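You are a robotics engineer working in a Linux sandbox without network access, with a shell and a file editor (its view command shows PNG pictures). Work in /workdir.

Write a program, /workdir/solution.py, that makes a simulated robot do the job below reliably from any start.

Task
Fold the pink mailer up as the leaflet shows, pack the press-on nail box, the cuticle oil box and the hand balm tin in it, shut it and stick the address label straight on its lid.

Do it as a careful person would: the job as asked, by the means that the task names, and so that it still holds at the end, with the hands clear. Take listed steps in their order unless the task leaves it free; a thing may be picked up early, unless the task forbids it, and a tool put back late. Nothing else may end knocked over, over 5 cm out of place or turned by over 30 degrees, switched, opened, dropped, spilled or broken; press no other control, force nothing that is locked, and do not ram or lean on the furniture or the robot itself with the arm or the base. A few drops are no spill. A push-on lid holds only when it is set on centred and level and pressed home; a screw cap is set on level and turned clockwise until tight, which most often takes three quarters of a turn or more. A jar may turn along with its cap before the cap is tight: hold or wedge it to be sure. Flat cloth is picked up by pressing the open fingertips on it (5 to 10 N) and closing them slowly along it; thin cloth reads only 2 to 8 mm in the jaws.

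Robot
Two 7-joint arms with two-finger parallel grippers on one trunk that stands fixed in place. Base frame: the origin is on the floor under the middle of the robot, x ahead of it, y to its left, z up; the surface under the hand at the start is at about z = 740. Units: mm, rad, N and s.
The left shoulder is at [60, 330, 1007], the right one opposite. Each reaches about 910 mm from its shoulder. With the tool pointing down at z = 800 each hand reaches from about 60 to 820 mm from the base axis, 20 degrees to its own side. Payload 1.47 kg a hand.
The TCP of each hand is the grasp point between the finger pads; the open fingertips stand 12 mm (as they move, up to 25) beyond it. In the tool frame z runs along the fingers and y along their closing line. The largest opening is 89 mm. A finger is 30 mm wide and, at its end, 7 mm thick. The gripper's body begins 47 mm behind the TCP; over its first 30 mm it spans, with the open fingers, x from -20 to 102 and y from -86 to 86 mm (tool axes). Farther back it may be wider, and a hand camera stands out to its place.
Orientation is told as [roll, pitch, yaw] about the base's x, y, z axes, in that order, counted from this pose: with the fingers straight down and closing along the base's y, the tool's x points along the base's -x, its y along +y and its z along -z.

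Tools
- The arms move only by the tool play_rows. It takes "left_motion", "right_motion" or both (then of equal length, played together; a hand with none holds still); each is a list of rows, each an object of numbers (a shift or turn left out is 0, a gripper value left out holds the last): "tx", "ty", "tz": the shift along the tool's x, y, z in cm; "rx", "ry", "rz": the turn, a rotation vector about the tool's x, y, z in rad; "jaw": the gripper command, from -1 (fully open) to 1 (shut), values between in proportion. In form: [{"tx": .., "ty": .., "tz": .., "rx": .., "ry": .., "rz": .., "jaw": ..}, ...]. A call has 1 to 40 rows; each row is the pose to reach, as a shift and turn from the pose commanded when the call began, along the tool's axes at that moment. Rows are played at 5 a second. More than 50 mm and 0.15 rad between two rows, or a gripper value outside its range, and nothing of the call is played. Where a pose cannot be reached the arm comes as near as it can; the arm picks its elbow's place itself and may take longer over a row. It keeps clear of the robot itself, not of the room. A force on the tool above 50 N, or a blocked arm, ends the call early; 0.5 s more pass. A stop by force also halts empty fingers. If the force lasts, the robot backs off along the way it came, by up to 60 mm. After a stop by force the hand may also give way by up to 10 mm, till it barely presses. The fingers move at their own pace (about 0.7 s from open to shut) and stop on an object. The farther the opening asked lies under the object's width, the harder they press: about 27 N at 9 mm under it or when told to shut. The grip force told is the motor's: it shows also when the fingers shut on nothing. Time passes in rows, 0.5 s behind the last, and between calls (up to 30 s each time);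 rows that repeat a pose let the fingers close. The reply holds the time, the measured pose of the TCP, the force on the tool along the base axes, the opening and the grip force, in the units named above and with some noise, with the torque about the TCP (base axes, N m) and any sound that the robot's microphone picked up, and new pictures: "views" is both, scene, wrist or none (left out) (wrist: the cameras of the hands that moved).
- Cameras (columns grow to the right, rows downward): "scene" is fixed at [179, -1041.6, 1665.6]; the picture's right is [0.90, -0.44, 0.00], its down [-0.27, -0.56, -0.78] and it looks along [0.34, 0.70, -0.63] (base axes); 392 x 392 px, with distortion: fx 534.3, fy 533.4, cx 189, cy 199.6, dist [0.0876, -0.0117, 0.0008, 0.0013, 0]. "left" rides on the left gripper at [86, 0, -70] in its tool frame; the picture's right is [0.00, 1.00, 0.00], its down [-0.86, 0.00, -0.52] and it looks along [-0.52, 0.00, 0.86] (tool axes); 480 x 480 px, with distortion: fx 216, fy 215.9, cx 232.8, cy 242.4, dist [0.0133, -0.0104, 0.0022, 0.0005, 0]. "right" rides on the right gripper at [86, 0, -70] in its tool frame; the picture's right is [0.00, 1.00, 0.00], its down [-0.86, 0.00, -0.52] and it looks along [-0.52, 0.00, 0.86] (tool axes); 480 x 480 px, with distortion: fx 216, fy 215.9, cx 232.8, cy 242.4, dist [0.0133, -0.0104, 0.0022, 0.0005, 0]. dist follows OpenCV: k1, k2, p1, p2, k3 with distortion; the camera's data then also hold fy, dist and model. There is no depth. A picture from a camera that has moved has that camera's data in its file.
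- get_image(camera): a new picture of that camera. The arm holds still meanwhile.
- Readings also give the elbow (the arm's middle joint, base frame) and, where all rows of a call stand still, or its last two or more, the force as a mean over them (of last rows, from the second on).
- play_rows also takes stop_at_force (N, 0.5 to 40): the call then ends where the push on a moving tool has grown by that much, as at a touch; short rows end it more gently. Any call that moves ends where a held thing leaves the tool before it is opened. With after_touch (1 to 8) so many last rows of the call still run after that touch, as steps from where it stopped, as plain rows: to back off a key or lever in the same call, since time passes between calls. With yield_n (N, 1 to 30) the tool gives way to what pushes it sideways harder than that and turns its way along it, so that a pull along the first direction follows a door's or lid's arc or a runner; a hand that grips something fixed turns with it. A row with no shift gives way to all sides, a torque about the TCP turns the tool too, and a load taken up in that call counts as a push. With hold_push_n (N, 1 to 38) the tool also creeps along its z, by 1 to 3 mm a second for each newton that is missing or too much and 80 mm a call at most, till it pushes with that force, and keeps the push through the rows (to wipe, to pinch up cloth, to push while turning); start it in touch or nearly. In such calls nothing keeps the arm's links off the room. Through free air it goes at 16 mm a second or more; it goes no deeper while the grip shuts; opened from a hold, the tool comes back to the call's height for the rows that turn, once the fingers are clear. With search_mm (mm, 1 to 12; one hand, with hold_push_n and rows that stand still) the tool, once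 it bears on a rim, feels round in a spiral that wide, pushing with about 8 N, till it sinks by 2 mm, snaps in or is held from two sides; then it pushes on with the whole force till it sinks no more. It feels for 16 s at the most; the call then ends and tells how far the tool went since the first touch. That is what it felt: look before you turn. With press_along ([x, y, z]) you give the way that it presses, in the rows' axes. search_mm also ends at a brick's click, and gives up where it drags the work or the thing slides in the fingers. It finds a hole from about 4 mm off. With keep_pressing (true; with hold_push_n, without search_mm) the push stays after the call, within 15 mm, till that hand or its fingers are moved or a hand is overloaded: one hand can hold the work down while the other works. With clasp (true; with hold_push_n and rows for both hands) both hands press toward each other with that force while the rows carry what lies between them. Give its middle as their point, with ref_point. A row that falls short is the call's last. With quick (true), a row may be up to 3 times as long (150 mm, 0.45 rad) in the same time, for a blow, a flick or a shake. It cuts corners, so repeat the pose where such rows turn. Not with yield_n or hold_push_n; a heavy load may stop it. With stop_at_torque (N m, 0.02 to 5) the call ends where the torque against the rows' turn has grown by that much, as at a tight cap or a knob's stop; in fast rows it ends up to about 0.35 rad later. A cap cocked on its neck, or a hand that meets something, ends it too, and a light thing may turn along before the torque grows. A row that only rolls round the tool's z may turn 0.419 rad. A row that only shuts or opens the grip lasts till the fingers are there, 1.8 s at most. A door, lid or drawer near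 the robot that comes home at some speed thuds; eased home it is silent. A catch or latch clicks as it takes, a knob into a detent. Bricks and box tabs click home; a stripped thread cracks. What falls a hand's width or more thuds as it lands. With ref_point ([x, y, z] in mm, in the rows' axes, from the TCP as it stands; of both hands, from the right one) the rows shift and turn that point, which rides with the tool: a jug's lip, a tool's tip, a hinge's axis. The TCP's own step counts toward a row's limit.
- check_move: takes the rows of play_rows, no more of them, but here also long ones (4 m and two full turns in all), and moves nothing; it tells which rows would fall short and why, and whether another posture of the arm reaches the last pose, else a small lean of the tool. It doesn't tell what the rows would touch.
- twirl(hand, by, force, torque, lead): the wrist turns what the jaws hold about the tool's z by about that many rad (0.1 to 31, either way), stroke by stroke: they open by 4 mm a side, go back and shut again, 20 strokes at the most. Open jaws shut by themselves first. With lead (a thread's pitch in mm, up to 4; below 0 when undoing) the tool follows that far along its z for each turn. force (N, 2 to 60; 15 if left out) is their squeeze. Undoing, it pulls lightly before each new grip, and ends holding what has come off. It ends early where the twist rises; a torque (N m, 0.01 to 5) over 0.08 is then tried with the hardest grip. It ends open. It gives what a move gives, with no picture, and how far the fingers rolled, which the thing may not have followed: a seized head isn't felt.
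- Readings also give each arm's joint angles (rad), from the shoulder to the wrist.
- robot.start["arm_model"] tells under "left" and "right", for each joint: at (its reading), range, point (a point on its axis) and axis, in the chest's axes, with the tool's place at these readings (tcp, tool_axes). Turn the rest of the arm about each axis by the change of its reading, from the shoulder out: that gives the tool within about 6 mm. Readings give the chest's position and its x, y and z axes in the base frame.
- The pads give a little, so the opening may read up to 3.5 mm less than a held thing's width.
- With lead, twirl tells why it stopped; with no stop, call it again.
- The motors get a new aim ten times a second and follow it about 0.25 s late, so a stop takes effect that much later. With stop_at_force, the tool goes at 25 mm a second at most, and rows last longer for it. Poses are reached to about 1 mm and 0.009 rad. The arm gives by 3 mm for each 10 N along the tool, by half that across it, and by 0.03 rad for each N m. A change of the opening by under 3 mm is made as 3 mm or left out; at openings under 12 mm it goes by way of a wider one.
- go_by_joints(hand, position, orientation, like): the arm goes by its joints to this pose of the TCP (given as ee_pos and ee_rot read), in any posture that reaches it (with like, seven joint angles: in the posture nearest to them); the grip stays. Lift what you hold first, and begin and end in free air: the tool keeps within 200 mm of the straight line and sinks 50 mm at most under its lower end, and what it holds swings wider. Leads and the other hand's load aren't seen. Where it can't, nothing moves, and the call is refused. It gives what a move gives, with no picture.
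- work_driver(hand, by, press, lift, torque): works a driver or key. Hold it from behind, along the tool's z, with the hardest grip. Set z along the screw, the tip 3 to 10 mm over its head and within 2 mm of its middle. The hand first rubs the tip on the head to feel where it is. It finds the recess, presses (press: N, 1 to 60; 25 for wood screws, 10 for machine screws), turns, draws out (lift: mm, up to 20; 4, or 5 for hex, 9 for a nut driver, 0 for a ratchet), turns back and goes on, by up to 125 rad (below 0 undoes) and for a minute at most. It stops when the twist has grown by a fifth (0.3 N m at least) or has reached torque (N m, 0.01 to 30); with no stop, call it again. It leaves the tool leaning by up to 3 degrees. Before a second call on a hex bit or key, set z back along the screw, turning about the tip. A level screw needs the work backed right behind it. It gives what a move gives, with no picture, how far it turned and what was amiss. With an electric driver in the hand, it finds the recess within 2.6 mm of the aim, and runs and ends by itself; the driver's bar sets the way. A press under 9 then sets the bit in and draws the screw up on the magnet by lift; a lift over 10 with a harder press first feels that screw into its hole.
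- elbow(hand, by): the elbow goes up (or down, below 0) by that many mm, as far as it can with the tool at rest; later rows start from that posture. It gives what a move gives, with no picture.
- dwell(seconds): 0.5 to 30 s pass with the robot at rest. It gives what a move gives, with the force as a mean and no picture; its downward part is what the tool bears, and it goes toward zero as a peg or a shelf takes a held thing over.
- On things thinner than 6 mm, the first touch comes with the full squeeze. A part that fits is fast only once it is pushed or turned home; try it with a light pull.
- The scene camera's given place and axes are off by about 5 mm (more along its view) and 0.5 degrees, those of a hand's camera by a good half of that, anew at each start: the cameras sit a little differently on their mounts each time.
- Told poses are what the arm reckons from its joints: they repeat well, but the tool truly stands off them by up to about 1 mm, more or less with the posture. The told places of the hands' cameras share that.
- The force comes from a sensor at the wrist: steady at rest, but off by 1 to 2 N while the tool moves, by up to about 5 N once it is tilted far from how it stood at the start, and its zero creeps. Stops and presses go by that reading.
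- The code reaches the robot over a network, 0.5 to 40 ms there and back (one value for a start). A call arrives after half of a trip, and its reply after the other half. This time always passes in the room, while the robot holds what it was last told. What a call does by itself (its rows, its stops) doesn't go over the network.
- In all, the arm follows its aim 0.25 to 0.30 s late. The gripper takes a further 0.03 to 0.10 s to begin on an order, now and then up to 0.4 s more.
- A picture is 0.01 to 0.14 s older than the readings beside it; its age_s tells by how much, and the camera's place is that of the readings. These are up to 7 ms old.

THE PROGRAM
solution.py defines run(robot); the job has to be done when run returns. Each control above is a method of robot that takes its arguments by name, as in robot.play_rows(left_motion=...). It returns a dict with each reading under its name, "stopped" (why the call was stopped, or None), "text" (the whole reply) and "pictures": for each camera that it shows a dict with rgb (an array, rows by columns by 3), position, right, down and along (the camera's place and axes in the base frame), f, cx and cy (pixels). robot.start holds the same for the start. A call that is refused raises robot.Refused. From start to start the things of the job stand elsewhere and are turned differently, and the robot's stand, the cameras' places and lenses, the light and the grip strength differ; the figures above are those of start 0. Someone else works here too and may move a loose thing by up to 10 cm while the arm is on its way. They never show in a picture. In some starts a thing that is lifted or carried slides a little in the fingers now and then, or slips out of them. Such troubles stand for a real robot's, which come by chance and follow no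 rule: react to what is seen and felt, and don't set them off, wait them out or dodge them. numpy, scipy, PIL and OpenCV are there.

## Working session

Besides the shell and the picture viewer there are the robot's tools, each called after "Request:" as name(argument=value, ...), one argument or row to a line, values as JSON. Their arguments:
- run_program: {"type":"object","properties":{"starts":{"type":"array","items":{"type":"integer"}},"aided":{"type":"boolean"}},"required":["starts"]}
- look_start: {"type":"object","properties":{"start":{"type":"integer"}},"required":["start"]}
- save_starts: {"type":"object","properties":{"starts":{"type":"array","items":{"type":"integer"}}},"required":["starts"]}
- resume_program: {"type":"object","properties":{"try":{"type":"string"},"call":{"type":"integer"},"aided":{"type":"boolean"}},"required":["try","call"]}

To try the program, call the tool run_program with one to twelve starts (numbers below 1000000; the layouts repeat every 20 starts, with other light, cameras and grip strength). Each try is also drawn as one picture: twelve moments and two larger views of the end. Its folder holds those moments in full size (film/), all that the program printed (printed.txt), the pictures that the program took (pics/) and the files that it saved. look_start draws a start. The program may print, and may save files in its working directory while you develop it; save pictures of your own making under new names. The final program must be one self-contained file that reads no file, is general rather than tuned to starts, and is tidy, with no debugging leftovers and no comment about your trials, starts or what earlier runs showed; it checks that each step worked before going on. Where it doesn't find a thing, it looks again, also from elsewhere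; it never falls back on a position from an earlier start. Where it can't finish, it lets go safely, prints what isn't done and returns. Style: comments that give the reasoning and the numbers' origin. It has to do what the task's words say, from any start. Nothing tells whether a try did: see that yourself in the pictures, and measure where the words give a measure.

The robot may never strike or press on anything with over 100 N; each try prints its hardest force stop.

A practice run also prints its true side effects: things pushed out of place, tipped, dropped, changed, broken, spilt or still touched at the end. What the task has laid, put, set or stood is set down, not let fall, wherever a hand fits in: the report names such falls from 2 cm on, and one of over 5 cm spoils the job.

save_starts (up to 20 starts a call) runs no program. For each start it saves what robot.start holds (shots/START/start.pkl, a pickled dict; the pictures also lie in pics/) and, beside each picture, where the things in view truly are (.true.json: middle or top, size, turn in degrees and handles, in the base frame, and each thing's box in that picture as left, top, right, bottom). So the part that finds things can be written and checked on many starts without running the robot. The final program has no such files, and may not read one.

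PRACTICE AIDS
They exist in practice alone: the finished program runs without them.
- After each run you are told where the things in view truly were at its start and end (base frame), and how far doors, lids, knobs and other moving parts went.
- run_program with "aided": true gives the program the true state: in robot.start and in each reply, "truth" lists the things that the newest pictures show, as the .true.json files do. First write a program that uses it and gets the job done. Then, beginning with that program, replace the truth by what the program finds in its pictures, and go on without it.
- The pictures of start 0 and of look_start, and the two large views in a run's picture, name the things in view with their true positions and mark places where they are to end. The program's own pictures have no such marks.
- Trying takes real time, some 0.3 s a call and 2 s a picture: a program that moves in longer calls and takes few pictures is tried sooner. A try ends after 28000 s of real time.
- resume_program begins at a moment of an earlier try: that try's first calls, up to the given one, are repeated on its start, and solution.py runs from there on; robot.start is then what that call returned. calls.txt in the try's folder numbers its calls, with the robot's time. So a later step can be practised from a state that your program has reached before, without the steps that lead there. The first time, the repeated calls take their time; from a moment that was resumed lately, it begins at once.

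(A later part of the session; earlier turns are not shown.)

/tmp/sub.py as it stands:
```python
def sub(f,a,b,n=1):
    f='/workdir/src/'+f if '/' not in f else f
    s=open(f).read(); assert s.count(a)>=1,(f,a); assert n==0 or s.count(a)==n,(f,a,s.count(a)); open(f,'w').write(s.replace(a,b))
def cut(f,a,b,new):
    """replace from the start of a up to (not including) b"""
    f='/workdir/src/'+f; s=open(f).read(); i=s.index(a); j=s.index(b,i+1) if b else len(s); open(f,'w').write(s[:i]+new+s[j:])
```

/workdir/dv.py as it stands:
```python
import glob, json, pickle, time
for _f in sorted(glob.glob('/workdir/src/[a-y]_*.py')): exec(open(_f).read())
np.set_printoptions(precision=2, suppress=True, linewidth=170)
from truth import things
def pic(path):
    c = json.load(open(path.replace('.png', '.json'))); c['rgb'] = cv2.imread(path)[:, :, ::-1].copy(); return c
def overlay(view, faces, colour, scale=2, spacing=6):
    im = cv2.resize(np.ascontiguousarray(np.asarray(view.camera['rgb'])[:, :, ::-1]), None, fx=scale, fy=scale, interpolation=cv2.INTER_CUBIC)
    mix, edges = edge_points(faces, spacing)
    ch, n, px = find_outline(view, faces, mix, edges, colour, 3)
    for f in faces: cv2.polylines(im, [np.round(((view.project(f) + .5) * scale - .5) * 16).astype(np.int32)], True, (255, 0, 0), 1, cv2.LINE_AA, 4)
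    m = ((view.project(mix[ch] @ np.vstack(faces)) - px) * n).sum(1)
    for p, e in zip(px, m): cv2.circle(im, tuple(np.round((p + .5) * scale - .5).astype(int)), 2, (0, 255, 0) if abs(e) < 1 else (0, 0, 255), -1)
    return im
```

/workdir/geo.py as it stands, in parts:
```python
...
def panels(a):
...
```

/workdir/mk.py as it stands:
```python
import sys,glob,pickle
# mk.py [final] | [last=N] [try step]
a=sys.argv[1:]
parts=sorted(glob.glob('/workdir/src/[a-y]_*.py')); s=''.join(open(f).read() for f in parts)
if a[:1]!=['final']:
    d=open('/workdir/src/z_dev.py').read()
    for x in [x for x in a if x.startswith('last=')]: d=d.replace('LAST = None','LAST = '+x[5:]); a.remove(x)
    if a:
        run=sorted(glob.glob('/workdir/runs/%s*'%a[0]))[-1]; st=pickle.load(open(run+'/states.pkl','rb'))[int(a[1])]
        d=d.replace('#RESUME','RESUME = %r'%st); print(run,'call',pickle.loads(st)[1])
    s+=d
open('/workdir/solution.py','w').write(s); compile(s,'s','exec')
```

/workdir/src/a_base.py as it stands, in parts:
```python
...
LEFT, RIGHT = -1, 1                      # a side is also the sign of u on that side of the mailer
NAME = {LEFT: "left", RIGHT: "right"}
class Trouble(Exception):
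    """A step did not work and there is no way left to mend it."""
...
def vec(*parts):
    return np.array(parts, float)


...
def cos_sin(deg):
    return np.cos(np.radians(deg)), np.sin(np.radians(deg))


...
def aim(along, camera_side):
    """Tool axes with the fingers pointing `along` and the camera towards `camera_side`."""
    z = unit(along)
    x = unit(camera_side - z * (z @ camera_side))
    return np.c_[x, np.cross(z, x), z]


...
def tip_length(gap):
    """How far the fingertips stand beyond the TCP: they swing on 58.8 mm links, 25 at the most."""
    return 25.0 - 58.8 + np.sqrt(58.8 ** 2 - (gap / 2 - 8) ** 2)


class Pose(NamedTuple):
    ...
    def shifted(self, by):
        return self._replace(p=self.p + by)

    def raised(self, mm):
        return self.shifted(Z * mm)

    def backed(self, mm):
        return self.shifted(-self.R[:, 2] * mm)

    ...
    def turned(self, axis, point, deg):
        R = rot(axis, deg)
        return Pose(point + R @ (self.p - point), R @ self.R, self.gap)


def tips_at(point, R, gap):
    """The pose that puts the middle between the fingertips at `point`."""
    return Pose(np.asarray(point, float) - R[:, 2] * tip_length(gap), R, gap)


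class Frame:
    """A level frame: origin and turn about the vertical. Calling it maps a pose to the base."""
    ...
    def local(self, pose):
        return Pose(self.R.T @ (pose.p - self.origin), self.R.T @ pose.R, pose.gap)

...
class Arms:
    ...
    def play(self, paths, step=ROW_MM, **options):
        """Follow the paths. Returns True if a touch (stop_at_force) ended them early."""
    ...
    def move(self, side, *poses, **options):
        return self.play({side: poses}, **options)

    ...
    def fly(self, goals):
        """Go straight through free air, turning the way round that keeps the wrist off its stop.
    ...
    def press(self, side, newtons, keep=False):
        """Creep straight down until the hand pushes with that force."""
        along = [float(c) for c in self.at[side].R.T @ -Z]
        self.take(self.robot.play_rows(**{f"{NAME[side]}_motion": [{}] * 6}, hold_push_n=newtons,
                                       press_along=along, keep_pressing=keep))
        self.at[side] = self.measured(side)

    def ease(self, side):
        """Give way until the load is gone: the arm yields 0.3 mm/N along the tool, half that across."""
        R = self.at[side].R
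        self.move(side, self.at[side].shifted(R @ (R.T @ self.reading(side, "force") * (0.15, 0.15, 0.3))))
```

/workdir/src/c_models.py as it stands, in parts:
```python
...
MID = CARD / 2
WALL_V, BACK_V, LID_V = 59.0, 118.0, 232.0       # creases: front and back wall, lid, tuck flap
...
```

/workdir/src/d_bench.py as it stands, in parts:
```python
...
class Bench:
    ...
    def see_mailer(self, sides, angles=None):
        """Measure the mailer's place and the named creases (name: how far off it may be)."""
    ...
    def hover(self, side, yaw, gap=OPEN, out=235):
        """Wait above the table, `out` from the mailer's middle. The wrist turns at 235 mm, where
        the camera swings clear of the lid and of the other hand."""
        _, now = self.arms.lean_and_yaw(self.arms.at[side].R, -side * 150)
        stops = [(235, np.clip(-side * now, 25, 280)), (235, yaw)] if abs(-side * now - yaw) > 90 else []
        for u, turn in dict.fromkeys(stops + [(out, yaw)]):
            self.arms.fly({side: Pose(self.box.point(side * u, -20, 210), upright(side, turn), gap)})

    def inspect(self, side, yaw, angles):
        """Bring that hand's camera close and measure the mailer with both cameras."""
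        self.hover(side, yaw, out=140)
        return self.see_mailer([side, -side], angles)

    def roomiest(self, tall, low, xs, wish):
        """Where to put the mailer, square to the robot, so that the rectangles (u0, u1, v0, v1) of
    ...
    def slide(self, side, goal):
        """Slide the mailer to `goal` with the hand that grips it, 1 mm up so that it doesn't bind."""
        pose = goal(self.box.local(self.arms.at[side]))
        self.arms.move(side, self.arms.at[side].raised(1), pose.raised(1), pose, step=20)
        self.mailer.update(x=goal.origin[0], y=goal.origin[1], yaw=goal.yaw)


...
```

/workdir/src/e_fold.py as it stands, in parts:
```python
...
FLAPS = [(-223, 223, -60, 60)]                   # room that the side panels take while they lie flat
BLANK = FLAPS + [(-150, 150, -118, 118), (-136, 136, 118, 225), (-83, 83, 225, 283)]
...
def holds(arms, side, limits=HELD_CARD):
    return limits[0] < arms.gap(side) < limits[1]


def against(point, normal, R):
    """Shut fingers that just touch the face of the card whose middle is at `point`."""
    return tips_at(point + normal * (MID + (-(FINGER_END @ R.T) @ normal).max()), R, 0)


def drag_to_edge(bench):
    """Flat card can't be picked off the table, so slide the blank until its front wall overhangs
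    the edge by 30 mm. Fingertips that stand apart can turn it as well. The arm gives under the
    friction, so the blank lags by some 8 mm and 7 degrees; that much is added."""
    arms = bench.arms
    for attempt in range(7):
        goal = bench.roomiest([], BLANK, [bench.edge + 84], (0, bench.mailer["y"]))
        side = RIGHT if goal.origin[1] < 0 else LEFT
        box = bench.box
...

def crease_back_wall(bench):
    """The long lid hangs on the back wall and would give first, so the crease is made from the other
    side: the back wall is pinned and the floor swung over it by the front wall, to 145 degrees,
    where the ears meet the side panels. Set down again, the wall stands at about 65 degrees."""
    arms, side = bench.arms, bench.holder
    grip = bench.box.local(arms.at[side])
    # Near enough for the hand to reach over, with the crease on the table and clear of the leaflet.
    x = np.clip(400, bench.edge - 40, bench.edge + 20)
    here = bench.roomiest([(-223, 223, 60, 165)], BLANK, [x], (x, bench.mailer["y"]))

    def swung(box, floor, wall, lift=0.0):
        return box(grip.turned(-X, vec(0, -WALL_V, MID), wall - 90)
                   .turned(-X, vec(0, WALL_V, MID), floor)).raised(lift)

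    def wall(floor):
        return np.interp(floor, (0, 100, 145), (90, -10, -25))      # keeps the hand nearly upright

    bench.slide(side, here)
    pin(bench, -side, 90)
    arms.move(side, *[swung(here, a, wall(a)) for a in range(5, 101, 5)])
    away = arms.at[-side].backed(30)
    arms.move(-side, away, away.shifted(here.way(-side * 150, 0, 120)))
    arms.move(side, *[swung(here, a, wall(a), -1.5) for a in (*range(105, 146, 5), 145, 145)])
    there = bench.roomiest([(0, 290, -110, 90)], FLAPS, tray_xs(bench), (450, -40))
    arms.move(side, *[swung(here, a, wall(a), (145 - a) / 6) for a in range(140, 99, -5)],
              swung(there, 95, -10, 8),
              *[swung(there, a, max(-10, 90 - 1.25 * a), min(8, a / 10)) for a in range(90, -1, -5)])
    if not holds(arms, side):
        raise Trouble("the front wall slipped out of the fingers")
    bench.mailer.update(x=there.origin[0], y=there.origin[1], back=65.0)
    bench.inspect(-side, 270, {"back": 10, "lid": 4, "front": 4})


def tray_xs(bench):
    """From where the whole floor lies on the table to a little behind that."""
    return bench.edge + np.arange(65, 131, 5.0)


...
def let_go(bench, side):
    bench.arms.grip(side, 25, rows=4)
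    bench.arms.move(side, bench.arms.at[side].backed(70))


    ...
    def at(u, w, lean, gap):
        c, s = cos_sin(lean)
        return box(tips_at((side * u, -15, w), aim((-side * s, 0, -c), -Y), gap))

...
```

```bash
cd /workdir && sed -n '/STEP 1/,$p' runs/063_start3/log.txt | cut -c1-220
```

```text
==== STEP 1 raise the front wall call 16
ROOM [466.   10.  739.8]
#17 raise_front_wall:754/drag_to_edge:710/hover:632/fly:227 t=24.8  r4  
      l [ 560  118 1020] F[0 0 0] w60.1/0 q[-115  -18  130   92   14   76  113] r [ 570 -225  950] F[0 0 0] w88.9/0 q[ 35  12 -26 107   6  63  98]
      T (553 11 741 -81 0) 
#18 raise_front_wall:754/drag_to_edge:711/fly:227 t=27.1  l5  
      l [583  15 835] F[0 0 0] w69.8/0 q[-120  -41  143   90   28   59  114] r [ 570 -226  950] F[0 0 0] w88.9/0 q[ 35  12 -26 107   6  63  98]
      T (553 11 741 -81 0) 
#19 picture left
#20 picture right
FIT pink mailer agree 1029 like 0.99 [0.99, 0.98] x=553.4 y=9.1 yaw=-81.2 ERR [ 0.4 -1.9 -0.2] 
#21 raise_front_wall:754/drag_to_edge:715 t=28.6  l2  
      l [583  14 764] F[0 0 0] w69.8/0 q[-122  -48  146   91   31   52  112] r [ 570 -226  950] F[0 0 0] w88.9/0 q[ 35  12 -26 107   6  63  98]
      T (553 11 741 -81 0) 
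#22 raise_front_wall:754/drag_to_edge:716/press:236 t=30.4  l6 hold_push_n=15 keep_pressing=False 
      l [585  14 761] F[-5  3 15] w71.3/6 q[-123  -48  146   90   32   51  111] r [ 569 -226  950] F[ 0  0 -1] w88.9/0 q[ 35  12 -26 107   6  63  98]
      T (553 11 741 -81 0) 
#23 raise_front_wall:754/drag_to_edge:722 t=34.0  l13 hold_push_n=15 
      l [497  11 760] F[ 5  3 16] w72.0/6 q[-110  -36  144  112   32   40   99] r [ 570 -226  950] F[0 0 0] w88.9/0 q[ 35  12 -26 107   6  63  98]
      T (488 7 741 -88 0) 
#24 raise_front_wall:754/drag_to_edge:723 t=34.9  l1  !! stopped in row 1 (left hand): the held thing left the tool; the commanded pose is now the measured one
      l [489  11 768] F[0 0 0] w69.1/0 q[-109  -35  143  112   31   43   99] r [ 570 -226  950] F[0 0 0] w88.9/0 q[ 35  12 -26 107   6  63  98]
      T (483 6 741 -88 0) 
#25 raise_front_wall:754/drag_to_edge:723 t=36.4  l1  
      l [497  10 779] F[0 0 0] w69.1/0 q[-109  -35  142  112   30   42  100] r [ 570 -226  950] F[0 0 0] w88.9/0 q[ 35  12 -26 107   6  63  98]
      T (483 6 741 -88 0) 
#26 raise_front_wall:754/drag_to_edge:724 t=37.7  l3  
      l [497  11 890] F[0 0 0] w69.1/0 q[-103  -23  134  108   20   55  107] r [ 570 -225  950] F[0 0 0] w88.9/0 q[ 35  12 -26 107   6  63  98]
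      T (483 6 741 -88 0) 
#27 picture left
#28 picture right
FIT pink mailer agree 1101 like 0.99 [0.99, 0.98] x=483.7 y=5.0 yaw=-88.5 ERR [ 0.7 -1.  -0.5] 
ROOM [466.    5.  739.8]
#29 raise_front_wall:754/drag_to_edge:710/hover:632/fly:227 t=39.4  r3  
      l [497  10 889] F[0 0 0] w69.1/0 q[-103  -23  134  108   20   55  107] r [ 470 -230  950] F[0 0 0] w88.9/0 q[ 38  -8 -23 128  -4  59 107]
      T (483 6 741 -88 0) 
#30 raise_front_wall:754/drag_to_edge:711/fly:227 t=40.3  l2  
      l [514   5 833] F[0 0 1] w69.1/0 q[-107  -34  136  105   28   53  108] r [ 470 -230  950] F[0 0 0] w88.9/0 q[ 38  -8 -23 128  -4  60 107]
      T (483 6 741 -88 0) 
#31 picture left
#32 picture right
FIT pink mailer agree 966 like 0.98 [0.98, 0.98] x=483.3 y=4.7 yaw=-88.5 ERR [ 0.3 -1.3 -0.5] 
#33 raise_front_wall:754/drag_to_edge:715 t=41.7  l2  
      l [514   6 762] F[0 0 0] w69.1/0 q[-111  -40  143  106   33   45  106] r [ 470 -230  950] F[1 0 0] w88.9/0 q[ 38  -8 -23 128  -4  60 107]
      T (483 6 742 -88 0) 
#34 raise_front_wall:754/drag_to_edge:716/press:236 t=43.4  l6 hold_push_n=15 keep_pressing=False 
      l [515   5 761] F[-4  4 15] w72.0/7 q[-112  -41  143  105   34   46  105] r [ 470 -230  950] F[0 0 0] w88.9/0 q[ 38  -8 -23 128  -4  60 107]
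      T (483 6 741 -88 0) 
#35 raise_front_wall:754/drag_to_edge:722 t=44.8  l4 hold_push_n=15 
      l [495   4 760] F[ 3  3 17] w71.6/5 q[-108  -38  142  111   33   41  103] r [ 470 -230  950] F[0 0 0] w88.9/0 q[ 38  -8 -23 128  -4  60 107]
      T (470 6 741 -91 0) 
#36 raise_front_wall:754/drag_to_edge:723 t=45.6  l1  !! stopped in row 1 (left hand): the held thing left the tool; the commanded pose is now the measured one
      l [488   4 770] F[0 0 0] w69.1/0 q[-107  -37  141  111   32   44  103] r [ 470 -230  950] F[0 0 0] w88.9/0 q[ 38  -8 -23 128  -4  60 107]
      T (468 5 742 -91 0) 
#37 raise_front_wall:754/drag_to_edge:723 t=46.4  l1  
      l [494   4 780] F[0 0 0] w69.1/0 q[-106  -36  140  111   32   43  103] r [ 470 -230  950] F[0 0 0] w88.9/0 q[ 38  -8 -23 128  -4  60 107]
      T (468 5 742 -91 0) 
#38 raise_front_wall:754/drag_to_edge:724 t=47.5  l3  
      l [494   5 890] F[0 0 0] w69.1/0 q[-100  -25  131  108   21   56  110] r [ 470 -230  950] F[0 0 0] w88.9/0 q[ 38  -8 -23 128  -4  60 107]
      T (468 5 742 -91 0) 
#39 picture left
#40 picture right
FIT pink mailer agree 1215 like 0.99 [0.99, 0.98] x=468.9 y=3.9 yaw=-90.8 ERR [ 0.9 -1.1  0.2] 
ROOM [466.    5.  739.8]
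#41 raise_front_wall:756/pin:744/fly:227 t=49.5  l4  
      l [498  72 808] F[0 0 0] w0.0/21 q[-127  -33  142  107   49   69   83] r [ 470 -230  950] F[ 0  0 -1] w88.9/0 q[ 38  -8 -23 128  -4  60 107]
      T (468 5 742 -91 0) 
#42 raise_front_wall:756/pin:745 t=51.0  l1  
      l [498  72 774] F[0 0 0] w0.0/21 q[-128  -37  143  107   53   67   79] r [ 470 -230  950] F[ 0  0 -1] w88.9/0 q[ 38  -8 -23 128  -4  60 107]
      T (468 5 742 -91 0) 
#43 raise_front_wall:756/pin:746/press:236 t=52.8  l6 hold_push_n=20 keep_pressing=True 
      l [499  72 769] F[-6  3 20] w0.0/21 q[-128  -39  143  106   53   67   79] r [ 470 -230  950] F[0 0 0] w88.9/0 q[ 38  -8 -23 128  -4  60 107]
      T (468 5 741 -91 0) 
#44 raise_front_wall:758/fly:227 t=55.2  r6  
      l [499  72 769] F[-6  3 20] w0.0/21 q[-128  -39  143  106   53   67   79] r [375 -50 838] F[-1 -2  1] w88.9/0 q[-27  -5  75 164  11 -18 122]
      T (468 5 741 -91 0) 
#45 raise_front_wall:759 t=57.0  r3  
      l [499  72 769] F[-7  3 20] w0.0/21 q[-128  -39  143  106   53   67   79] r [392 -38 749] F[ 0 -2  1] w88.9/0 q[-98 -32 138 156 -20 -38 156]
      T (468 5 741 -91 0) 
#46 raise_front_wall:760 t=60.1  r13  
      l [504  71 770] F[ 1  1 19] w0.0/21 q[-128  -39  143  106   54   67   79] r [422 -40 800] F[-6 -4  0] w89.3/1 q[-101  -19  133  154  -28  -25  153]
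      T (479 3 741 -86 0) FW=45
#47 raise_front_wall:761 t=63.1  r12  
      l [504  71 770] F[ 2  0 20] w0.0/21 q[-128  -39  143  106   54   67   78] r [386 -40 794] F[ 2 -2  9] w6.8/25 q[-87 -20 127 160 -16 -30 148]
      T (480 2 741 -86 0) FW=52
#48 raise_front_wall:762 t=64.4  r6  !! right hand out of reach, approached as far as the arm can: row 3 (row 3: joint 3, 7 at its end (1 is at the shoulder); short by 4.0 mm and 0.052 rad)
      l [504  71 770] F[ 1  0 20] w0.0/21 q[-128  -39  143  106   54   67   78] r [397 -41 800] F[3 0 7] w7.2/26 q[-146  -10  173  150  -59  -12  175]
      T (480 2 741 -86 0) FW=63
#49 raise_front_wall:763/hover:632/fly:227 t=66.2  l6  
      l [450 240 936] F[0 0 0] w88.9/0 q[-112   19  128  134  -18   59  118] r [397 -40 801] F[ 1 -1 11] w4.3/24 q[-147  -10  175  150  -59  -12  176]
      T (481 -3 741 -91 0) FW=66
#50 raise_front_wall:765/ease:243 t=66.9  r1  
      l [450 239 938] F[0 0 0] w88.9/0 q[-112   19  128  134  -17   59  117] r [396 -41 801] F[1 0 7] w4.0/24 q[-146  -10  173  150  -58  -12  175]
      T (479 -5 742 -91 0) FW=67
#51 picture left
#52 picture right
FIT pink mailer agree 915 like 0.98 [0.99, 0.98] x=478.6 y=-4.9 yaw=-91.0 front=67.1 ERR [-0.4  0.1 -0. ] FW=67
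==== STEP 2 raise the back wall call 52
ROOM [400.    5.  739.8]
#53 crease_back_wall:793/slide:658 t=69.0  r6  
      l [450 239 938] F[0 0 0] w88.9/0 q[-112   19  128  134  -17   59  117] r [318 -32 799] F[ 1 -1  6] w4.0/23 q[-102   -2  150  166   -4  -15  140]
      T (400 5 742 -91 2) FW=70
#54 crease_back_wall:794/pin:744/fly:227 t=70.8  l5  
      l [497  73 808] F[-1  0  0] w0.0/20 q[-123  -36  136  107   52   72   81] r [318 -32 799] F[ 0 -2  6] w3.6/24 q[-102   -2  150  166   -5  -15  140]
      T (400 5 742 -90 3) FW=71
#55 crease_back_wall:794/pin:745 t=72.3  l1  
      l [496  74 773] F[0 0 1] w0.0/20 q[-123  -40  138  107   56   69   78] r [318 -32 800] F[-1 -2  8] w3.6/24 q[-102   -1  150  166   -5  -15  140]
      T (399 5 742 -90 2) BW=-3 FW=71
#56 crease_back_wall:794/pin:746/press:236 t=74.0  l6 hold_push_n=20 keep_pressing=True 
      l [496  74 769] F[-8  3 20] w0.0/19 q[-124  -41  138  107   57   70   78] r [318 -32 801] F[-1 -3 12] w3.6/23 q[-102   -1  150  166   -4  -14  139]
      T (399 5 741 -90 0) FW=68
#57 crease_back_wall:795 t=78.8  r20  
      l [501  74 769] F[ 2  1 19] w0.0/19 q[-125  -42  138  105   57   71   78] r [454 -35 921] F[-12  -7  19] w5.0/24 q[-102    7  137  142    8   18  114]
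      T (466 4 800 -88 91) BW=91 FW=-13
#58 crease_back_wall:797 t=80.6  l6  
      l [505 233 904] F[0 1 0] w0.0/20 q[-129  -25  123  108   39   85   73] r [458 -33 919] F[-2  0 11] w2.9/24 q[-102    6  137  142    8   17  114]
      T (478 6 800 -90 89) BW=89 FW=-18
#59 crease_back_wall:798 t=83.4  r11  
      l [505 234 904] F[0 0 0] w0.0/19 q[-129  -25  123  108   39   85   73] r [570 -37 872] F[ 4  0 13] w3.2/24 q[-127  -37  139   93   50   72   87]
      T (505 2 783 -90 151) BW=139 FW=-48 L=12 ROW=-2
ROOM [452.   60.  739.8]
#60 crease_back_wall:800 t=90.1  r30  
      l [505 234 904] F[0 0 0] w0.0/20 q[-129  -25  123  108   39   85   73] r [368  22 800] F[-2 -2  8] w3.6/23 q[-130  -11  175  151  -18   -9  150]
      T (449 58 741 -90 0) BW=59 FW=69
#61 crease_back_wall:806/inspect:636/hover:632/fly:227 t=91.5  l4  
      l [432 201 950] F[0 0 0] w88.6/0 q[-108   21  131  133  -18   62  124] r [369  22 800] F[-1 -3  8] w3.6/23 q[-131  -11  175  150  -22   -9  153]
      T (449 59 741 -90 0) BW=59 FW=69
#62 picture left
#63 picture right
FIT pink mailer agree 666 like 0.99 [0.99, 0.99] x=449.3 y=57.8 yaw=-90.5 back=59.1 lid=0.1 front=68.8 ERR [ 0.3 -1.2 -0.5] BW=59 FW=69 L=12
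==== STEP 3 fold the right ears in call 63
#64 fold_right_ears:944/fold_ears:849/hand_over:820/hover:632/fly:227 t=93.2  l3  
      l [431 294 950] F[0 0 0] w29.5/0 q[-116   30  128  136  -25   65  117] r [369  22 800] F[-1 -3  8] w3.6/24 q[-131  -11  175  150  -22   -9  153]
      T (449 59 741 -90 0) BW=59 FW=69
#65 fold_right_ears:944/fold_ears:849/hand_over:821/fly:227 t=94.8  l5  
      l [391 128 853] F[0 0 0] w29.5/0 q[-90  22 112 151  -4  30 116] r [369  22 800] F[-2 -2  8] w3.6/24 q[-131  -11  175  150  -22   -9  153]
      T (449 59 741 -90 0) BW=59 FW=70
#66 fold_right_ears:944/fold_ears:849/hand_over:822 t=95.9  l2  !! stopped in row 2 (left hand): the force on the tool passed its limit at 50 N (the readings are from after the stop); the commanded pose is now the measur
      l [395 110 814] F[1 0 4] w29.5/0 q[-65  17  89 150   5  22 109] r [369  19 800] F[ 0 -1  1] w3.6/23 q[-128  -11  172  151  -21  -10  152]
      T (450 56 741 -90 0) BW=60 FW=68
TROUBLE a move was stopped: stopped in row 2 (left hand): the force on the tool passed its limit at 50 N (the readings are from after the stop); the commanded pose is now the measured one
#67 picture left
#68 picture right
```

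```bash
cd /workdir
cat kin.py; grep -A1 -E "raise_front_wall:[0-9]+(/fly:[0-9]+)? t|crease_back_wall:[0-9]+ t" runs/058_start0/log.txt | grep -v "^--" | cut -c1-200; grep -m3 "joints allow" -r runs/*/printed.txt runs/*/log.txt | head -3
```

```text
class Arm:
    def __init__(s, start, h):
        m = start['arm_model'][h]
        C = np.array(start['chest axes'], float); c = np.array(start['chest position'], float)
        s.q0 = np.array(m['at']); s.lim = np.array(m['range'])
        s.pt = np.array(m['point']) @ C + c
        s.ax = np.array(m['axis']) @ C; s.ax /= np.linalg.norm(s.ax, axis=1)[:, None]
        s.tcp = np.array(m['tcp']) @ C + c
        s.R = Rot.from_matrix((np.array(m['tool_axes']) @ C).T).as_matrix()
        s.Kx = np.array([[[0, -a[2], a[1]], [a[2], 0, -a[0]], [-a[1], a[0], 0]] for a in s.ax]); s.K2 = s.Kx @ s.Kx
    def fk(s, q):
        d = q - s.q0
        E = np.eye(3) + np.sin(d)[:, None, None] * s.Kx + (1 - np.cos(d))[:, None, None] * s.K2
        R = np.eye(3); t = np.zeros(3); P = np.zeros((7, 3)); A = np.zeros((7, 3))
        for i in range(7):
            P[i] = R @ s.pt[i] + t; A[i] = R @ s.ax[i]
            R = R @ E[i]; t = P[i] - R @ s.pt[i]
        return R @ s.tcp + t, R @ s.R, P, A
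    def ik(s, p, Q, q, margin=0.05, it=60):
        q = np.array(q, float); lo, hi = s.lim[:, 0] + margin, s.lim[:, 1] - margin
        for k in range(it):
            p1, Q1, P, A = s.fk(q)
            e = np.r_[(p - p1) / 300, cv2.Rodrigues(Q @ Q1.T)[0].ravel()]
            if np.abs(e).max() < 3e-4: return q, True
            J = np.vstack([np.cross(A, p1 - P).T / 300, A.T])
            free = np.ones(7)
            for _ in range(3):
                Jf = J * free
                dq = Jf.T @ np.linalg.solve(Jf @ Jf.T + 2e-3 * np.eye(6), e)
                out = ((q + dq < lo) & (dq < 0) & (q < lo + 1e-3)) | ((q + dq > hi) & (dq > 0) & (q > hi - 1e-3))
                if not out.any(): break
                free[out] = 0
            q = np.clip(q + dq * min(1, 0.3 / (np.abs(dq).max() + 1e-9)), lo, hi)
        return q, False
#40 raise_front_wall:721/fly:218 t=42.9  l5  
      l [369 -77 840] F[ 0 -2  1] w88.3 q[116  21 -64 144 -27  -6 177] r [ 501 -192  770] F[-7  0 21] w0.0 q[-127  -44  126  109   56   78   61]
#41 raise_front_wall:722 t=44.0  l3  
      l [387 -88 750] F[ 0 -2  1] w88.3 q[ 95  38 -41 138 -12 -19 169] r [ 501 -192  770] F[-5  0 18] w0.0 q[-126  -44  126  109   56   78   61]
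#42 raise_front_wall:723 t=47.1  l13  
      l [417 -83 801] F[-4  0 -1] w88.8 q[ 89  27 -38 138  -5 -12 153] r [ 506 -192  770] F[ 2  1 20] w0.0 q[-126  -45  126  109   56   78   60]
#43 raise_front_wall:724 t=50.1  l12  
      l [381 -85 795] F[ 3 -2  6] w6.4 q[103  29 -45 142   2 -14 153] r [ 506 -192  770] F[ 2  1 20] w0.0 q[-126  -45  126  109   56   78   60]
#44 raise_front_wall:725 t=51.8  l6  
      l [412 -84 808] F[ 5 -2 11] w6.4 q[ 22  22  26 127  10  17 129] r [ 506 -192  770] F[ 2  1 20] w0.0 q[-126  -45  126  109   56   78   60]
#52 crease_back_wall:757 t=64.4  l20  
      l [470 -76 923] F[-4  6 13] w4.0 q[ 15  16  28 111  12  42 122] r [ 500 -194  770] F[-1  0 19] w0.0 q[-125  -44  125  111   58   77   63]
#53 crease_back_wall:759 t=66.1  r6  
      l [472 -78 923] F[-1  2 11] w3.2 q[ 15  17  28 111  12  41 123] r [ 506 -355  907] F[0 0 0] w0.0 q[-136  -35  111  103   41   94   57]
#54 crease_back_wall:760 t=68.9  l11  
      l [578 -77 871] F[ 4  1 11] w3.2 q[ 18  65  24  40  12  92 126] r [ 506 -355  907] F[0 0 0] w0.0 q[-136  -35  111  103   41   94   57]
#55 crease_back_wall:762 t=75.4  l30  
      l [382 -24 805] F[-1  3 14] w3.2 q[ 15  13  31 138  26  17 110] r [ 506 -355  907] F[0 0 0] w0.0 q[-137  -34  113  103   41   94   57]
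runs/002_start0/printed.txt:right joints allow a turn about the tool's z of: [6.283, -0.349]
runs/003_start0/printed.txt:right joints allow a turn about the tool's z of: [4.887, -1.92]
runs/003_start0/printed.txt:right joints allow a turn about the tool's z of: [4.712, -1.571]
```

```bash
cd /workdir && python3 - <<'E'
exec(open('/tmp/sub.py').read())
cut('e_fold.py','def drag_to_edge','def crease_back_wall','''def push_to_edge(bench):
    """Flat card can't be picked off the table, so slide the blank until its front wall overhangs
    the edge by 34 mm. Fingertips pressed on it slip as readily as it does; instead they stand on the
    table in the two corners behind the side panels, which also turns it square."""
    arms = bench.arms

    def behind(frame, room, w):
        # The lean lifts the cameras over the feeder.
        return {s: frame(tips_at((s * 174, 62 + room, w), aim((s * 0.12, 0, -1), s * X), 0)) for s in NAME}

    def paths(*stops):
        return {s: [stop[s] for stop in stops] for s in NAME}

    for attempt in range(6):
        box, goal = bench.box, bench.roomiest([], BLANK, [bench.edge + 84], (0, bench.mailer["y"]))
        shift, turn = goal.origin - box.origin, goal.yaw - box.yaw
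        if shift[0] > -6 and abs(turn) < 4:
            return
        arms.fly(behind(box, 8, 120))
        bench.see_mailer([LEFT, RIGHT])
        if np.linalg.norm(bench.box.origin - box.origin) > 5:
            continue
        arms.play(paths(behind(box, 8, 3.5)))
        n = int(np.hypot(np.linalg.norm(shift), 3 * turn) / 8) + 2
        way = [behind(Frame(box.origin + shift * t, box.yaw + turn * t), 0, 2.5) for t in np.linspace(0, 1, n)]
        arms.play(paths(*[behind(box, 8, 2.5)] * 4, *way, way[-1]), hold_push_n=4)
        arms.play(paths(behind(goal, 5, 10), behind(goal, 5, 120)))
        bench.mailer.update(x=goal.origin[0], y=goal.origin[1], yaw=goal.yaw)
        bench.see_mailer([LEFT, RIGHT])
    raise Trouble("the blank could not be slid to the table's edge")


def wall_grip(side, gap=0):
    """Jaws 26 mm deep on the upright front wall. The hand tilts 20 degrees to its own side, so that
    both hands fit on the wall."""
    return tips_at((side * 31, -WALL_V, 35.5), aim((-side * np.tan(np.radians(20)), 0, -1), side * X), gap)


def pin(bench, v):
    """Hold the card down with the right fingertips, leaning out of the other hand's way."""
    pose = bench.box(tips_at((60, v, 12), aim((-0.4, -0.35, -1), X), 0))
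    bench.arms.fly({RIGHT: pose.raised(35)})
    bench.arms.move(RIGHT, pose)
    bench.arms.press(RIGHT, 25, keep=True)


def wall_push(u, wall):
    """Shut fingers under the front wall, 42 mm from its crease. They lean by 32 degrees, so up to
    58 the wall's edge rides on them, and from there on their tips push its face."""
    c, s = cos_sin(wall)
    along, outward = vec(0, -c, s), vec(0, -s, -c)
    crease, R = vec(u, -WALL_V, MID), aim((0, np.tan(np.radians(32)), -1), X)
    if wall > 58:
        return against(crease + along * 42, outward, R)
    back = np.cross(X, R[:, 2])
    return tips_at(crease + along * 58.5 + outward * MID - back * 12.6 + R[:, 2] * 18, R, 0)


def raise_front_wall(bench):
    """The right hand pins the floor. The left reaches under the overhanging wall and pushes it over
    to 135 degrees, which leaves it at 70, and then takes it from above."""
    arms = bench.arms
    push_to_edge(bench)
    for attempt in range(3):
        box = bench.box
        # As far from the left shoulder as the wall allows: near it, that arm would have to fold up.
        u = np.clip(box.origin[1] + 60, -60, 60)
        under = box(wall_push(u, -10))
        bench.hover(LEFT, 90, 0)
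        pin(bench, 25)
        arms.fly({LEFT: under.shifted(box.way(0, -40, 70))})
        path = [box(wall_push(u, a)) for a in (*range(-10, 136, 5), 135, *range(120, 59, -15))]
        arms.move(LEFT, under.shifted(box.way(0, -30, 0)), *path, path[-1].backed(70))
        bench.mailer["front"] = 70.0
        bench.inspect(LEFT, 270, {"front": 25})
        if bench.mailer["front"] > 55:
            arms.fly({LEFT: bench.box(wall_grip(LEFT, 70)).backed(60)})
            arms.move(LEFT, bench.box(wall_grip(LEFT, 70)))
            arms.move(LEFT, *[bench.box(wall_grip(LEFT, gap)) for gap in (55, 40, 25, 10, 0, 0, 0)])
            bench.hover(RIGHT, 270)
            if holds(arms, LEFT, (1.5, 8)):
                arms.ease(LEFT)
                bench.holder, bench.mailer["front"] = LEFT, 88.0
                bench.see_mailer([RIGHT, LEFT], {"front": 5})
                return
            let_go(bench, LEFT)
    raise Trouble("the front wall could not be raised")


''')
cut('e_fold.py','def crease_back_wall','def tray_xs','''def crease_back_wall(bench):
    """The long lid hangs on the back wall and would give first, so the crease is made from the other
    side: the back wall is pinned and the floor swung over it by the front wall, to 145 degrees,
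    where the ears meet the side panels. Set down again, the wall stands at about 60 degrees."""
    arms = bench.arms
    grip = bench.box.local(arms.at[LEFT]).turned(-X, vec(0, -WALL_V, MID), 90 - bench.mailer["front"])
    # Near enough for the hand to reach over, with the crease on the table and clear of the leaflet.
    x = np.clip(400, bench.edge - 40, bench.edge + 20)
    here = bench.roomiest([(-223, 223, 60, 165)], BLANK, [x], (x, np.clip(bench.mailer["y"], -60, 20)))

    def swung(box, floor, wall, lift=0.0):
        return box(grip.turned(-X, vec(0, -WALL_V, MID), wall - 90)
                   .turned(-X, vec(0, WALL_V, MID), floor)).raised(lift)

    def wall(floor):
        return np.interp(floor, (0, 100, 145), (90, -10, -25))      # keeps the hand nearly upright

    bench.slide(LEFT, here)
    pin(bench, 90)
    arms.move(LEFT, *[swung(here, a, wall(a)) for a in range(5, 101, 5)])
    away = arms.at[RIGHT].backed(30)
    arms.move(RIGHT, away, away.shifted(here.way(150, 0, 120)))
    arms.move(LEFT, *[swung(here, a, wall(a), -1.5) for a in (*range(105, 146, 5), 145, 145)])
    there = bench.roomiest([(0, 290, -110, 90)], FLAPS, tray_xs(bench), (450, -40))
    arms.move(LEFT, *[swung(here, a, wall(a), (145 - a) / 6) for a in range(140, 99, -5)],
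              swung(there, 95, -10, 8),
              *[swung(there, a, max(-10, 90 - 1.25 * a), min(8, a / 10)) for a in range(90, -1, -5)])
    if not holds(arms, LEFT):
        raise Trouble("the front wall slipped out of the fingers")
    bench.mailer.update(x=there.origin[0], y=there.origin[1], front=88.0, back=60.0)
    bench.inspect(RIGHT, 25, {"back": 10, "lid": 4, "front": 4})


''')
E
python3 - <<'E'
exec(open('/workdir/dv.py').read())
for a in (-10,0,30,55,60,90,135):
    p=wall_push(0,a); print(a,p.p+p.R[:,2]*tip_length(0))
print(wall_push(0,0).R, np.cross(X,wall_push(0,0).R[:,2]))
E
python3 mk.py last=3
```

```text
-10 [   0.   -117.53  -32.08]
0 [   0.   -118.65  -21.94]
30 [   0.   -111.46    7.48]
55 [  0.   -94.77  26.53]
60 [  0.   -91.8   30.86]
90 [  0.   -67.01  43.3 ]
135 [  0.   -31.18  32.87]
[[ 1.    0.    0.  ]
 [ 0.   -0.85  0.53]
 [ 0.   -0.53 -0.85]] [-0.    0.85  0.53]
```

```bash
cd /workdir && python3 - <<'E'
exec(open('/tmp/sub.py').read())
sub('e_fold.py','R[:, 2] * 18, R, 0)','R[:, 2] * 23, R, 0)')
sub('e_fold.py','along * 42, outward','along * 40, outward')
sub('e_fold.py','42 mm from its crease. They','40 mm from its crease. They')
E
python3 mk.py last=3
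```

```text
(no output)
```

Request:
run_program(
  starts=[1,16,19],
  aided=true,
)

```text
start 1: the program ran to its end; ended at 60 s after 65 calls; force stops 0; side effects: none; picture: runs/064_start1/film.png
truly, at the start (base frame, mm): pink mailer middle [591.0, -167.0, 741.0], turned -109.0 degrees; press-on nail box middle [573.0, 176.0, 748.0], turned 54.0 degrees; pink mailer inside top [595.0, -168.0, 743.0], turned -109.0 degrees; cuticle oil box middle [668.0, 158.0, 750.0], turned -67.0 degrees; hand balm tin middle [765.0, 102.0, 749.0], turned -95.0 degrees; address label middle [614.0, -435.0, 815.0], turned -96.0 degrees; pink mailer left front ear middle [549.0, -23.0, 741.0], turned to -0.0 degrees (shut 90.0, open 0.0); pink mailer left inner wall middle [656.0, 16.0, 741.0], turned to 0.0 degrees (shut 90.0, open 0.0); pink mailer left wall top middle [645.0, -15.0, 741.0], turned to 0.0 degrees (shut 90.0, open 0.0); pink mailer right front ear middle [469.0, -252.0, 741.0], turned to -0.0 degrees (shut 90.0, open 0.0); pink mailer left outer wall middle [634.0, -46.0, 741.0], turned to -0.0 degrees (shut 90.0, open 0.0); pink mailer front wall middle [508.0, -137.0, 741.0], turned to 0.0 degrees (shut 90.0, open 0.0); pink mailer right outer wall middle [549.0, -287.0, 741.0], turned to -0.0 degrees (shut 90.0, open 0.0); pink mailer right wall top middle [538.0, -318.0, 741.0], turned to 0.0 degrees (shut 90.0, open 0.0); pink mailer right inner wall middle [527.0, -349.0, 741.0], turned to 0.0 degrees (shut 90.0, open 0.0); pink mailer left back ear middle [714.0, -81.0, 741.0], turned to 0.0 degrees (shut 90.0, open 0.0)
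truly, at the end (base frame, mm): pink mailer middle [591.0, -167.0, 741.0], turned -109.0 degrees; press-on nail box middle [573.0, 176.0, 748.0], turned 54.0 degrees; pink mailer inside top [595.0, -168.0, 743.0], turned -109.0 degrees; cuticle oil box middle [668.0, 158.0, 750.0], turned -67.0 degrees; hand balm tin middle [765.0, 102.0, 749.0], turned -95.0 degrees; address label middle [614.0, -435.0, 815.0], turned -96.0 degrees; pink mailer right wall top middle [538.0, -318.0, 741.0], turned to 0.0 degrees (shut 90.0, open 0.0); pink mailer right outer wall middle [549.0, -287.0, 741.0], turned to -0.0 degrees (shut 90.0, open 0.0); pink mailer right back ear middle [634.0, -310.0, 741.0], turned to 0.0 degrees (shut 90.0, open 0.0); pink mailer left front ear middle [549.0, -23.0, 741.0], turned to -0.0 degrees (shut 90.0, open 0.0); pink mailer right inner wall middle [527.0, -349.0, 741.0], turned to 0.0 degrees (shut 90.0, open 0.0); pink mailer left inner wall middle [656.0, 16.0, 741.0], turned to 0.0 degrees (shut 90.0, open 0.0); pink mailer left wall top middle [645.0, -15.0, 741.0], turned to 0.0 degrees (shut 90.0, open 0.0); pink mailer left outer wall middle [634.0, -46.0, 741.0], turned to -0.0 degrees (shut 90.0, open 0.0); label feeder middle [664.0, -440.0, 777.0], turned -96.0 degrees; pink mailer right front ear middle [469.0, -252.0, 741.0], turned to -0.0 degrees (shut 90.0, open 0.0)
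truly, parts that move: pink mailer left front ear turns from 90 (shut) to 0 (open) degrees: -0 at the start, -0 to -0 on the way, -0 at the end; pink mailer left inner wall turns from 90 (shut) to 0 (open) degrees: 0 at the start, 0 to 0 on the way, 0 at the end; pink mailer left wall top turns from 90 (shut) to 0 (open) degrees: 0 at the start, 0 to 0 on the way, 0 at the end; pink mailer right front ear turns from 90 (shut) to 0 (open) degrees: -0 at the start, -0 to -0 on the way, -0 at the end; pink mailer left outer wall turns from 90 (shut) to 0 (open) degrees: -0 at the start, -0 to -0 on the way, -0 at the end; pink mailer front wall turns from 90 (shut) to 0 (open) degrees: 0 at the start, 0 to 0 on the way, 0 at the end; pink mailer right outer wall turns from 90 (shut) to 0 (open) degrees: -0 at the start, -0 to -0 on the way, -0 at the end; pink mailer right wall top turns from 90 (shut) to 0 (open) degrees: 0 at the start, 0 to 0 on the way, 0 at the end
TROUBLE in 1 raise the front wall call 63 the blank could not be slid to the table's edge

start 16: the program ran to its end; ended at 106 s after 56 calls; force stops 0; side effects: nail mailer front is still touched; picture: runs/064_start16/film.png
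truly, at the start (base frame, mm): pink mailer middle [496.0, 41.0, 741.0], turned -95.0 degrees; press-on nail box middle [462.0, 344.0, 748.0], turned 173.0 degrees; pink mailer inside top [500.0, 40.0, 743.0], turned -95.0 degrees; cuticle oil box middle [575.0, 414.0, 750.0], turned -143.0 degrees; hand balm tin middle [626.0, 315.0, 749.0], turned -91.0 degrees; address label middle [517.0, -253.0, 815.0], turned -77.0 degrees; pink mailer right outer wall middle [483.0, -87.0, 741.0], turned to -0.0 degrees (shut 90.0, open 0.0); pink mailer right wall top middle [480.0, -119.0, 741.0], turned to 0.0 degrees (shut 90.0, open 0.0); pink mailer right front ear middle [397.0, -71.0, 741.0], turned to -0.0 degrees (shut 90.0, open 0.0); pink mailer right inner wall middle [477.0, -151.0, 741.0], turned to 0.0 degrees (shut 90.0, open 0.0); pink mailer right back ear middle [571.0, -88.0, 741.0], turned to 0.0 degrees (shut 90.0, open 0.0); pink mailer front wall middle [408.0, 49.0, 741.0], turned to 0.0 degrees (shut 90.0, open 0.0); label feeder middle [567.0, -242.0, 777.0], turned -77.0 degrees; pink mailer back wall middle [584.0, 32.0, 741.0], turned to -0.0 degrees (shut 90.0, open 0.0); pink mailer left inner wall middle [514.0, 233.0, 741.0], turned to 0.0 degrees (shut 90.0, open 0.0); pink mailer right lid wing middle [661.0, -84.0, 741.0], turned to 0.0 degrees (shut 90.0, open 0.0)
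truly, at the end (base frame, mm): pink mailer middle [397.0, 95.0, 744.0], turned -90.0 degrees; press-on nail box middle [462.0, 344.0, 748.0], turned 173.0 degrees; pink mailer inside top [401.0, 95.0, 745.0], turned -90.0 degrees; address label middle [517.0, -253.0, 815.0], turned -77.0 degrees; pink mailer front wall middle [338.0, 95.0, 773.0], turned to 90.3 degrees (shut 90.0, open 0.0); pink mailer left front ear middle [337.0, 216.0, 769.0], turned to 0.0 degrees (shut 90.0, open 0.0); pink mailer left outer wall middle [396.0, 223.0, 742.0], turned to 1.3 degrees (shut 90.0, open 0.0); pink mailer left wall top middle [396.0, 256.0, 742.0], turned to 0.0 degrees (shut 90.0, open 0.0); pink mailer back wall middle [480.0, 96.0, 761.0], turned to 36.4 degrees (shut 90.0, open 0.0); pink mailer right front ear middle [339.0, -26.0, 775.0], turned to -0.0 degrees (shut 90.0, open 0.0); pink mailer left back ear middle [478.0, 217.0, 758.0], turned to 1.3 degrees (shut 90.0, open 0.0); pink mailer left inner wall middle [396.0, 288.0, 742.0], turned to 0.0 degrees (shut 90.0, open 0.0); pink mailer right outer wall middle [398.0, -33.0, 746.0], turned to -1.5 degrees (shut 90.0, open 0.0); pink mailer right wall top middle [398.0, -66.0, 746.0], turned to 0.0 degrees (shut 90.0, open 0.0); pink mailer right inner wall middle [398.0, -98.0, 746.0], turned to 0.0 degrees (shut 90.0, open 0.0); pink mailer right back ear middle [479.0, -26.0, 763.0], turned to 0.9 degrees (shut 90.0, open 0.0)
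truly, parts that move: pink mailer right outer wall turns from 90 (shut) to 0 (open) degrees: -0 at the start, -1.6 to 0.1 on the way, -1.5 at the end; pink mailer right wall top turns from 90 (shut) to 0 (open) degrees: 0 at the start, 0 to 0 on the way, 0 at the end; pink mailer right front ear turns from 90 (shut) to 0 (open) degrees: -0 at the start, -0 to -0 on the way, -0 at the end; pink mailer right inner wall turns from 90 (shut) to 0 (open) degrees: 0 at the start, 0 to 0 on the way, 0 at the end; pink mailer right back ear turns from 90 (shut) to 0 (open) degrees: 0 at the start, 0 to 0.9 on the way, 0.9 at the end; pink mailer front wall turns from 90 (shut) to 0 (open) degrees: 0 at the start, 0 to 90.4 on the way, 90.3 at the end; pink mailer back wall turns from 90 (shut) to 0 (open) degrees: -0 at the start, -0 to 90.7 on the way, 36.4 at the end; pink mailer left inner wall turns from 90 (shut) to 0 (open) degrees: 0 at the start, 0 to 0 on the way, 0 at the end
DONE

start 19: the program ran to its end; ended at 108 s after 67 calls; force stops 0; side effects: nail mailer is still touched; picture: runs/064_start19/film.png
truly, at the start (base frame, mm): pink mailer middle [507.0, -167.0, 741.0], turned -57.0 degrees; press-on nail box middle [451.0, 178.0, 748.0], turned 115.0 degrees; pink mailer inside top [510.0, -165.0, 743.0], turned -57.0 degrees; cuticle oil box middle [555.0, 234.0, 750.0], turned 9.0 degrees; hand balm tin middle [639.0, 122.0, 749.0], turned -96.0 degrees; address label middle [482.0, -438.0, 815.0], turned -100.0 degrees; pink mailer front wall middle [433.0, -216.0, 741.0], turned to 0.0 degrees (shut 90.0, open 0.0); pink mailer right front ear middle [500.0, -317.0, 741.0], turned to -0.0 degrees (shut 90.0, open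 0.0); pink mailer left front ear middle [367.0, -114.0, 741.0], turned to -0.0 degrees (shut 90.0, open 0.0); pink mailer right outer wall middle [577.0, -275.0, 741.0], turned to -0.0 degrees (shut 90.0, open 0.0); pink mailer left outer wall middle [437.0, -60.0, 741.0], turned to -0.0 degrees (shut 90.0, open 0.0); label feeder middle [533.0, -446.0, 777.0], turned -100.0 degrees; pink mailer right wall top middle [595.0, -302.0, 741.0], turned to 0.0 degrees (shut 90.0, open 0.0); pink mailer left wall top middle [419.0, -33.0, 741.0], turned to 0.0 degrees (shut 90.0, open 0.0); pink mailer back wall middle [581.0, -119.0, 741.0], turned to -0.0 degrees (shut 90.0, open 0.0); pink mailer right inner wall middle [612.0, -329.0, 741.0], turned to 0.0 degrees (shut 90.0, open 0.0)
truly, at the end (base frame, mm): pink mailer middle [416.0, -164.0, 741.0], turned -92.0 degrees; press-on nail box middle [451.0, 178.0, 748.0], turned 115.0 degrees; pink mailer inside top [420.0, -164.0, 743.0], turned -92.0 degrees; cuticle oil box middle [555.0, 234.0, 750.0], turned 9.0 degrees; hand balm tin middle [639.0, 122.0, 749.0], turned -96.0 degrees; address label middle [470.0, -458.0, 815.0], turned -90.0 degrees; pink mailer right outer wall middle [412.0, -292.0, 742.0], turned to 0.7 degrees (shut 90.0, open 0.0); pink mailer right back ear middle [500.0, -288.0, 742.0], turned to 0.6 degrees (shut 90.0, open 0.0); pink mailer back wall middle [505.0, -167.0, 741.0], turned to 0.0 degrees (shut 90.0, open 0.0); pink mailer left front ear middle [343.0, -41.0, 764.0], turned to 0.0 degrees (shut 90.0, open 0.0); pink mailer right wall top middle [412.0, -325.0, 742.0], turned to -0.0 degrees (shut 90.0, open 0.0); pink mailer right front ear middle [337.0, -283.0, 764.0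], turned to 0.0 degrees (shut 90.0, open 0.0); pink mailer front wall middle [340.0, -162.0, 765.0], turned to 53.5 degrees (shut 90.0, open 0.0); pink mailer right inner wall middle [411.0, -357.0, 743.0], turned to 0.0 degrees (shut 90.0, open 0.0); pink mailer right lid wing middle [590.0, -278.0, 742.0], turned to 0.5 degrees (shut 90.0, open 0.0); pink mailer lid middle [591.0, -169.0, 741.0], turned to -0.0 degrees (shut 90.0, open 0.0)
truly, parts that move: pink mailer front wall turns from 90 (shut) to 0 (open) degrees: 0 at the start, 0 to 53.5 on the way, 53.5 at the end; pink mailer right front ear turns from 90 (shut) to 0 (open) degrees: -0 at the start, -0 to -0 on the way, 0 at the end; pink mailer left front ear turns from 90 (shut) to 0 (open) degrees: -0 at the start, -0 to -0 on the way, 0 at the end; pink mailer right outer wall turns from 90 (shut) to 0 (open) degrees: -0 at the start, -0 to 0.7 on the way, 0.7 at the end; pink mailer left outer wall turns from 90 (shut) to 0 (open) degrees: -0 at the start, -0 to 0.1 on the way, 0.1 at the end; pink mailer right wall top turns from 90 (shut) to 0 (open) degrees: 0 at the start, 0 to 0 on the way, -0 at the end; pink mailer left wall top turns from 90 (shut) to 0 (open) degrees: 0 at the start, 0 to 0 on the way, 0 at the end; pink mailer back wall turns from 90 (shut) to 0 (open) degrees: -0 at the start, -0 to -0 on the way, 0 at the end
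TROUBLE in 1 raise the front wall call 65 the front wall could not be raised
```

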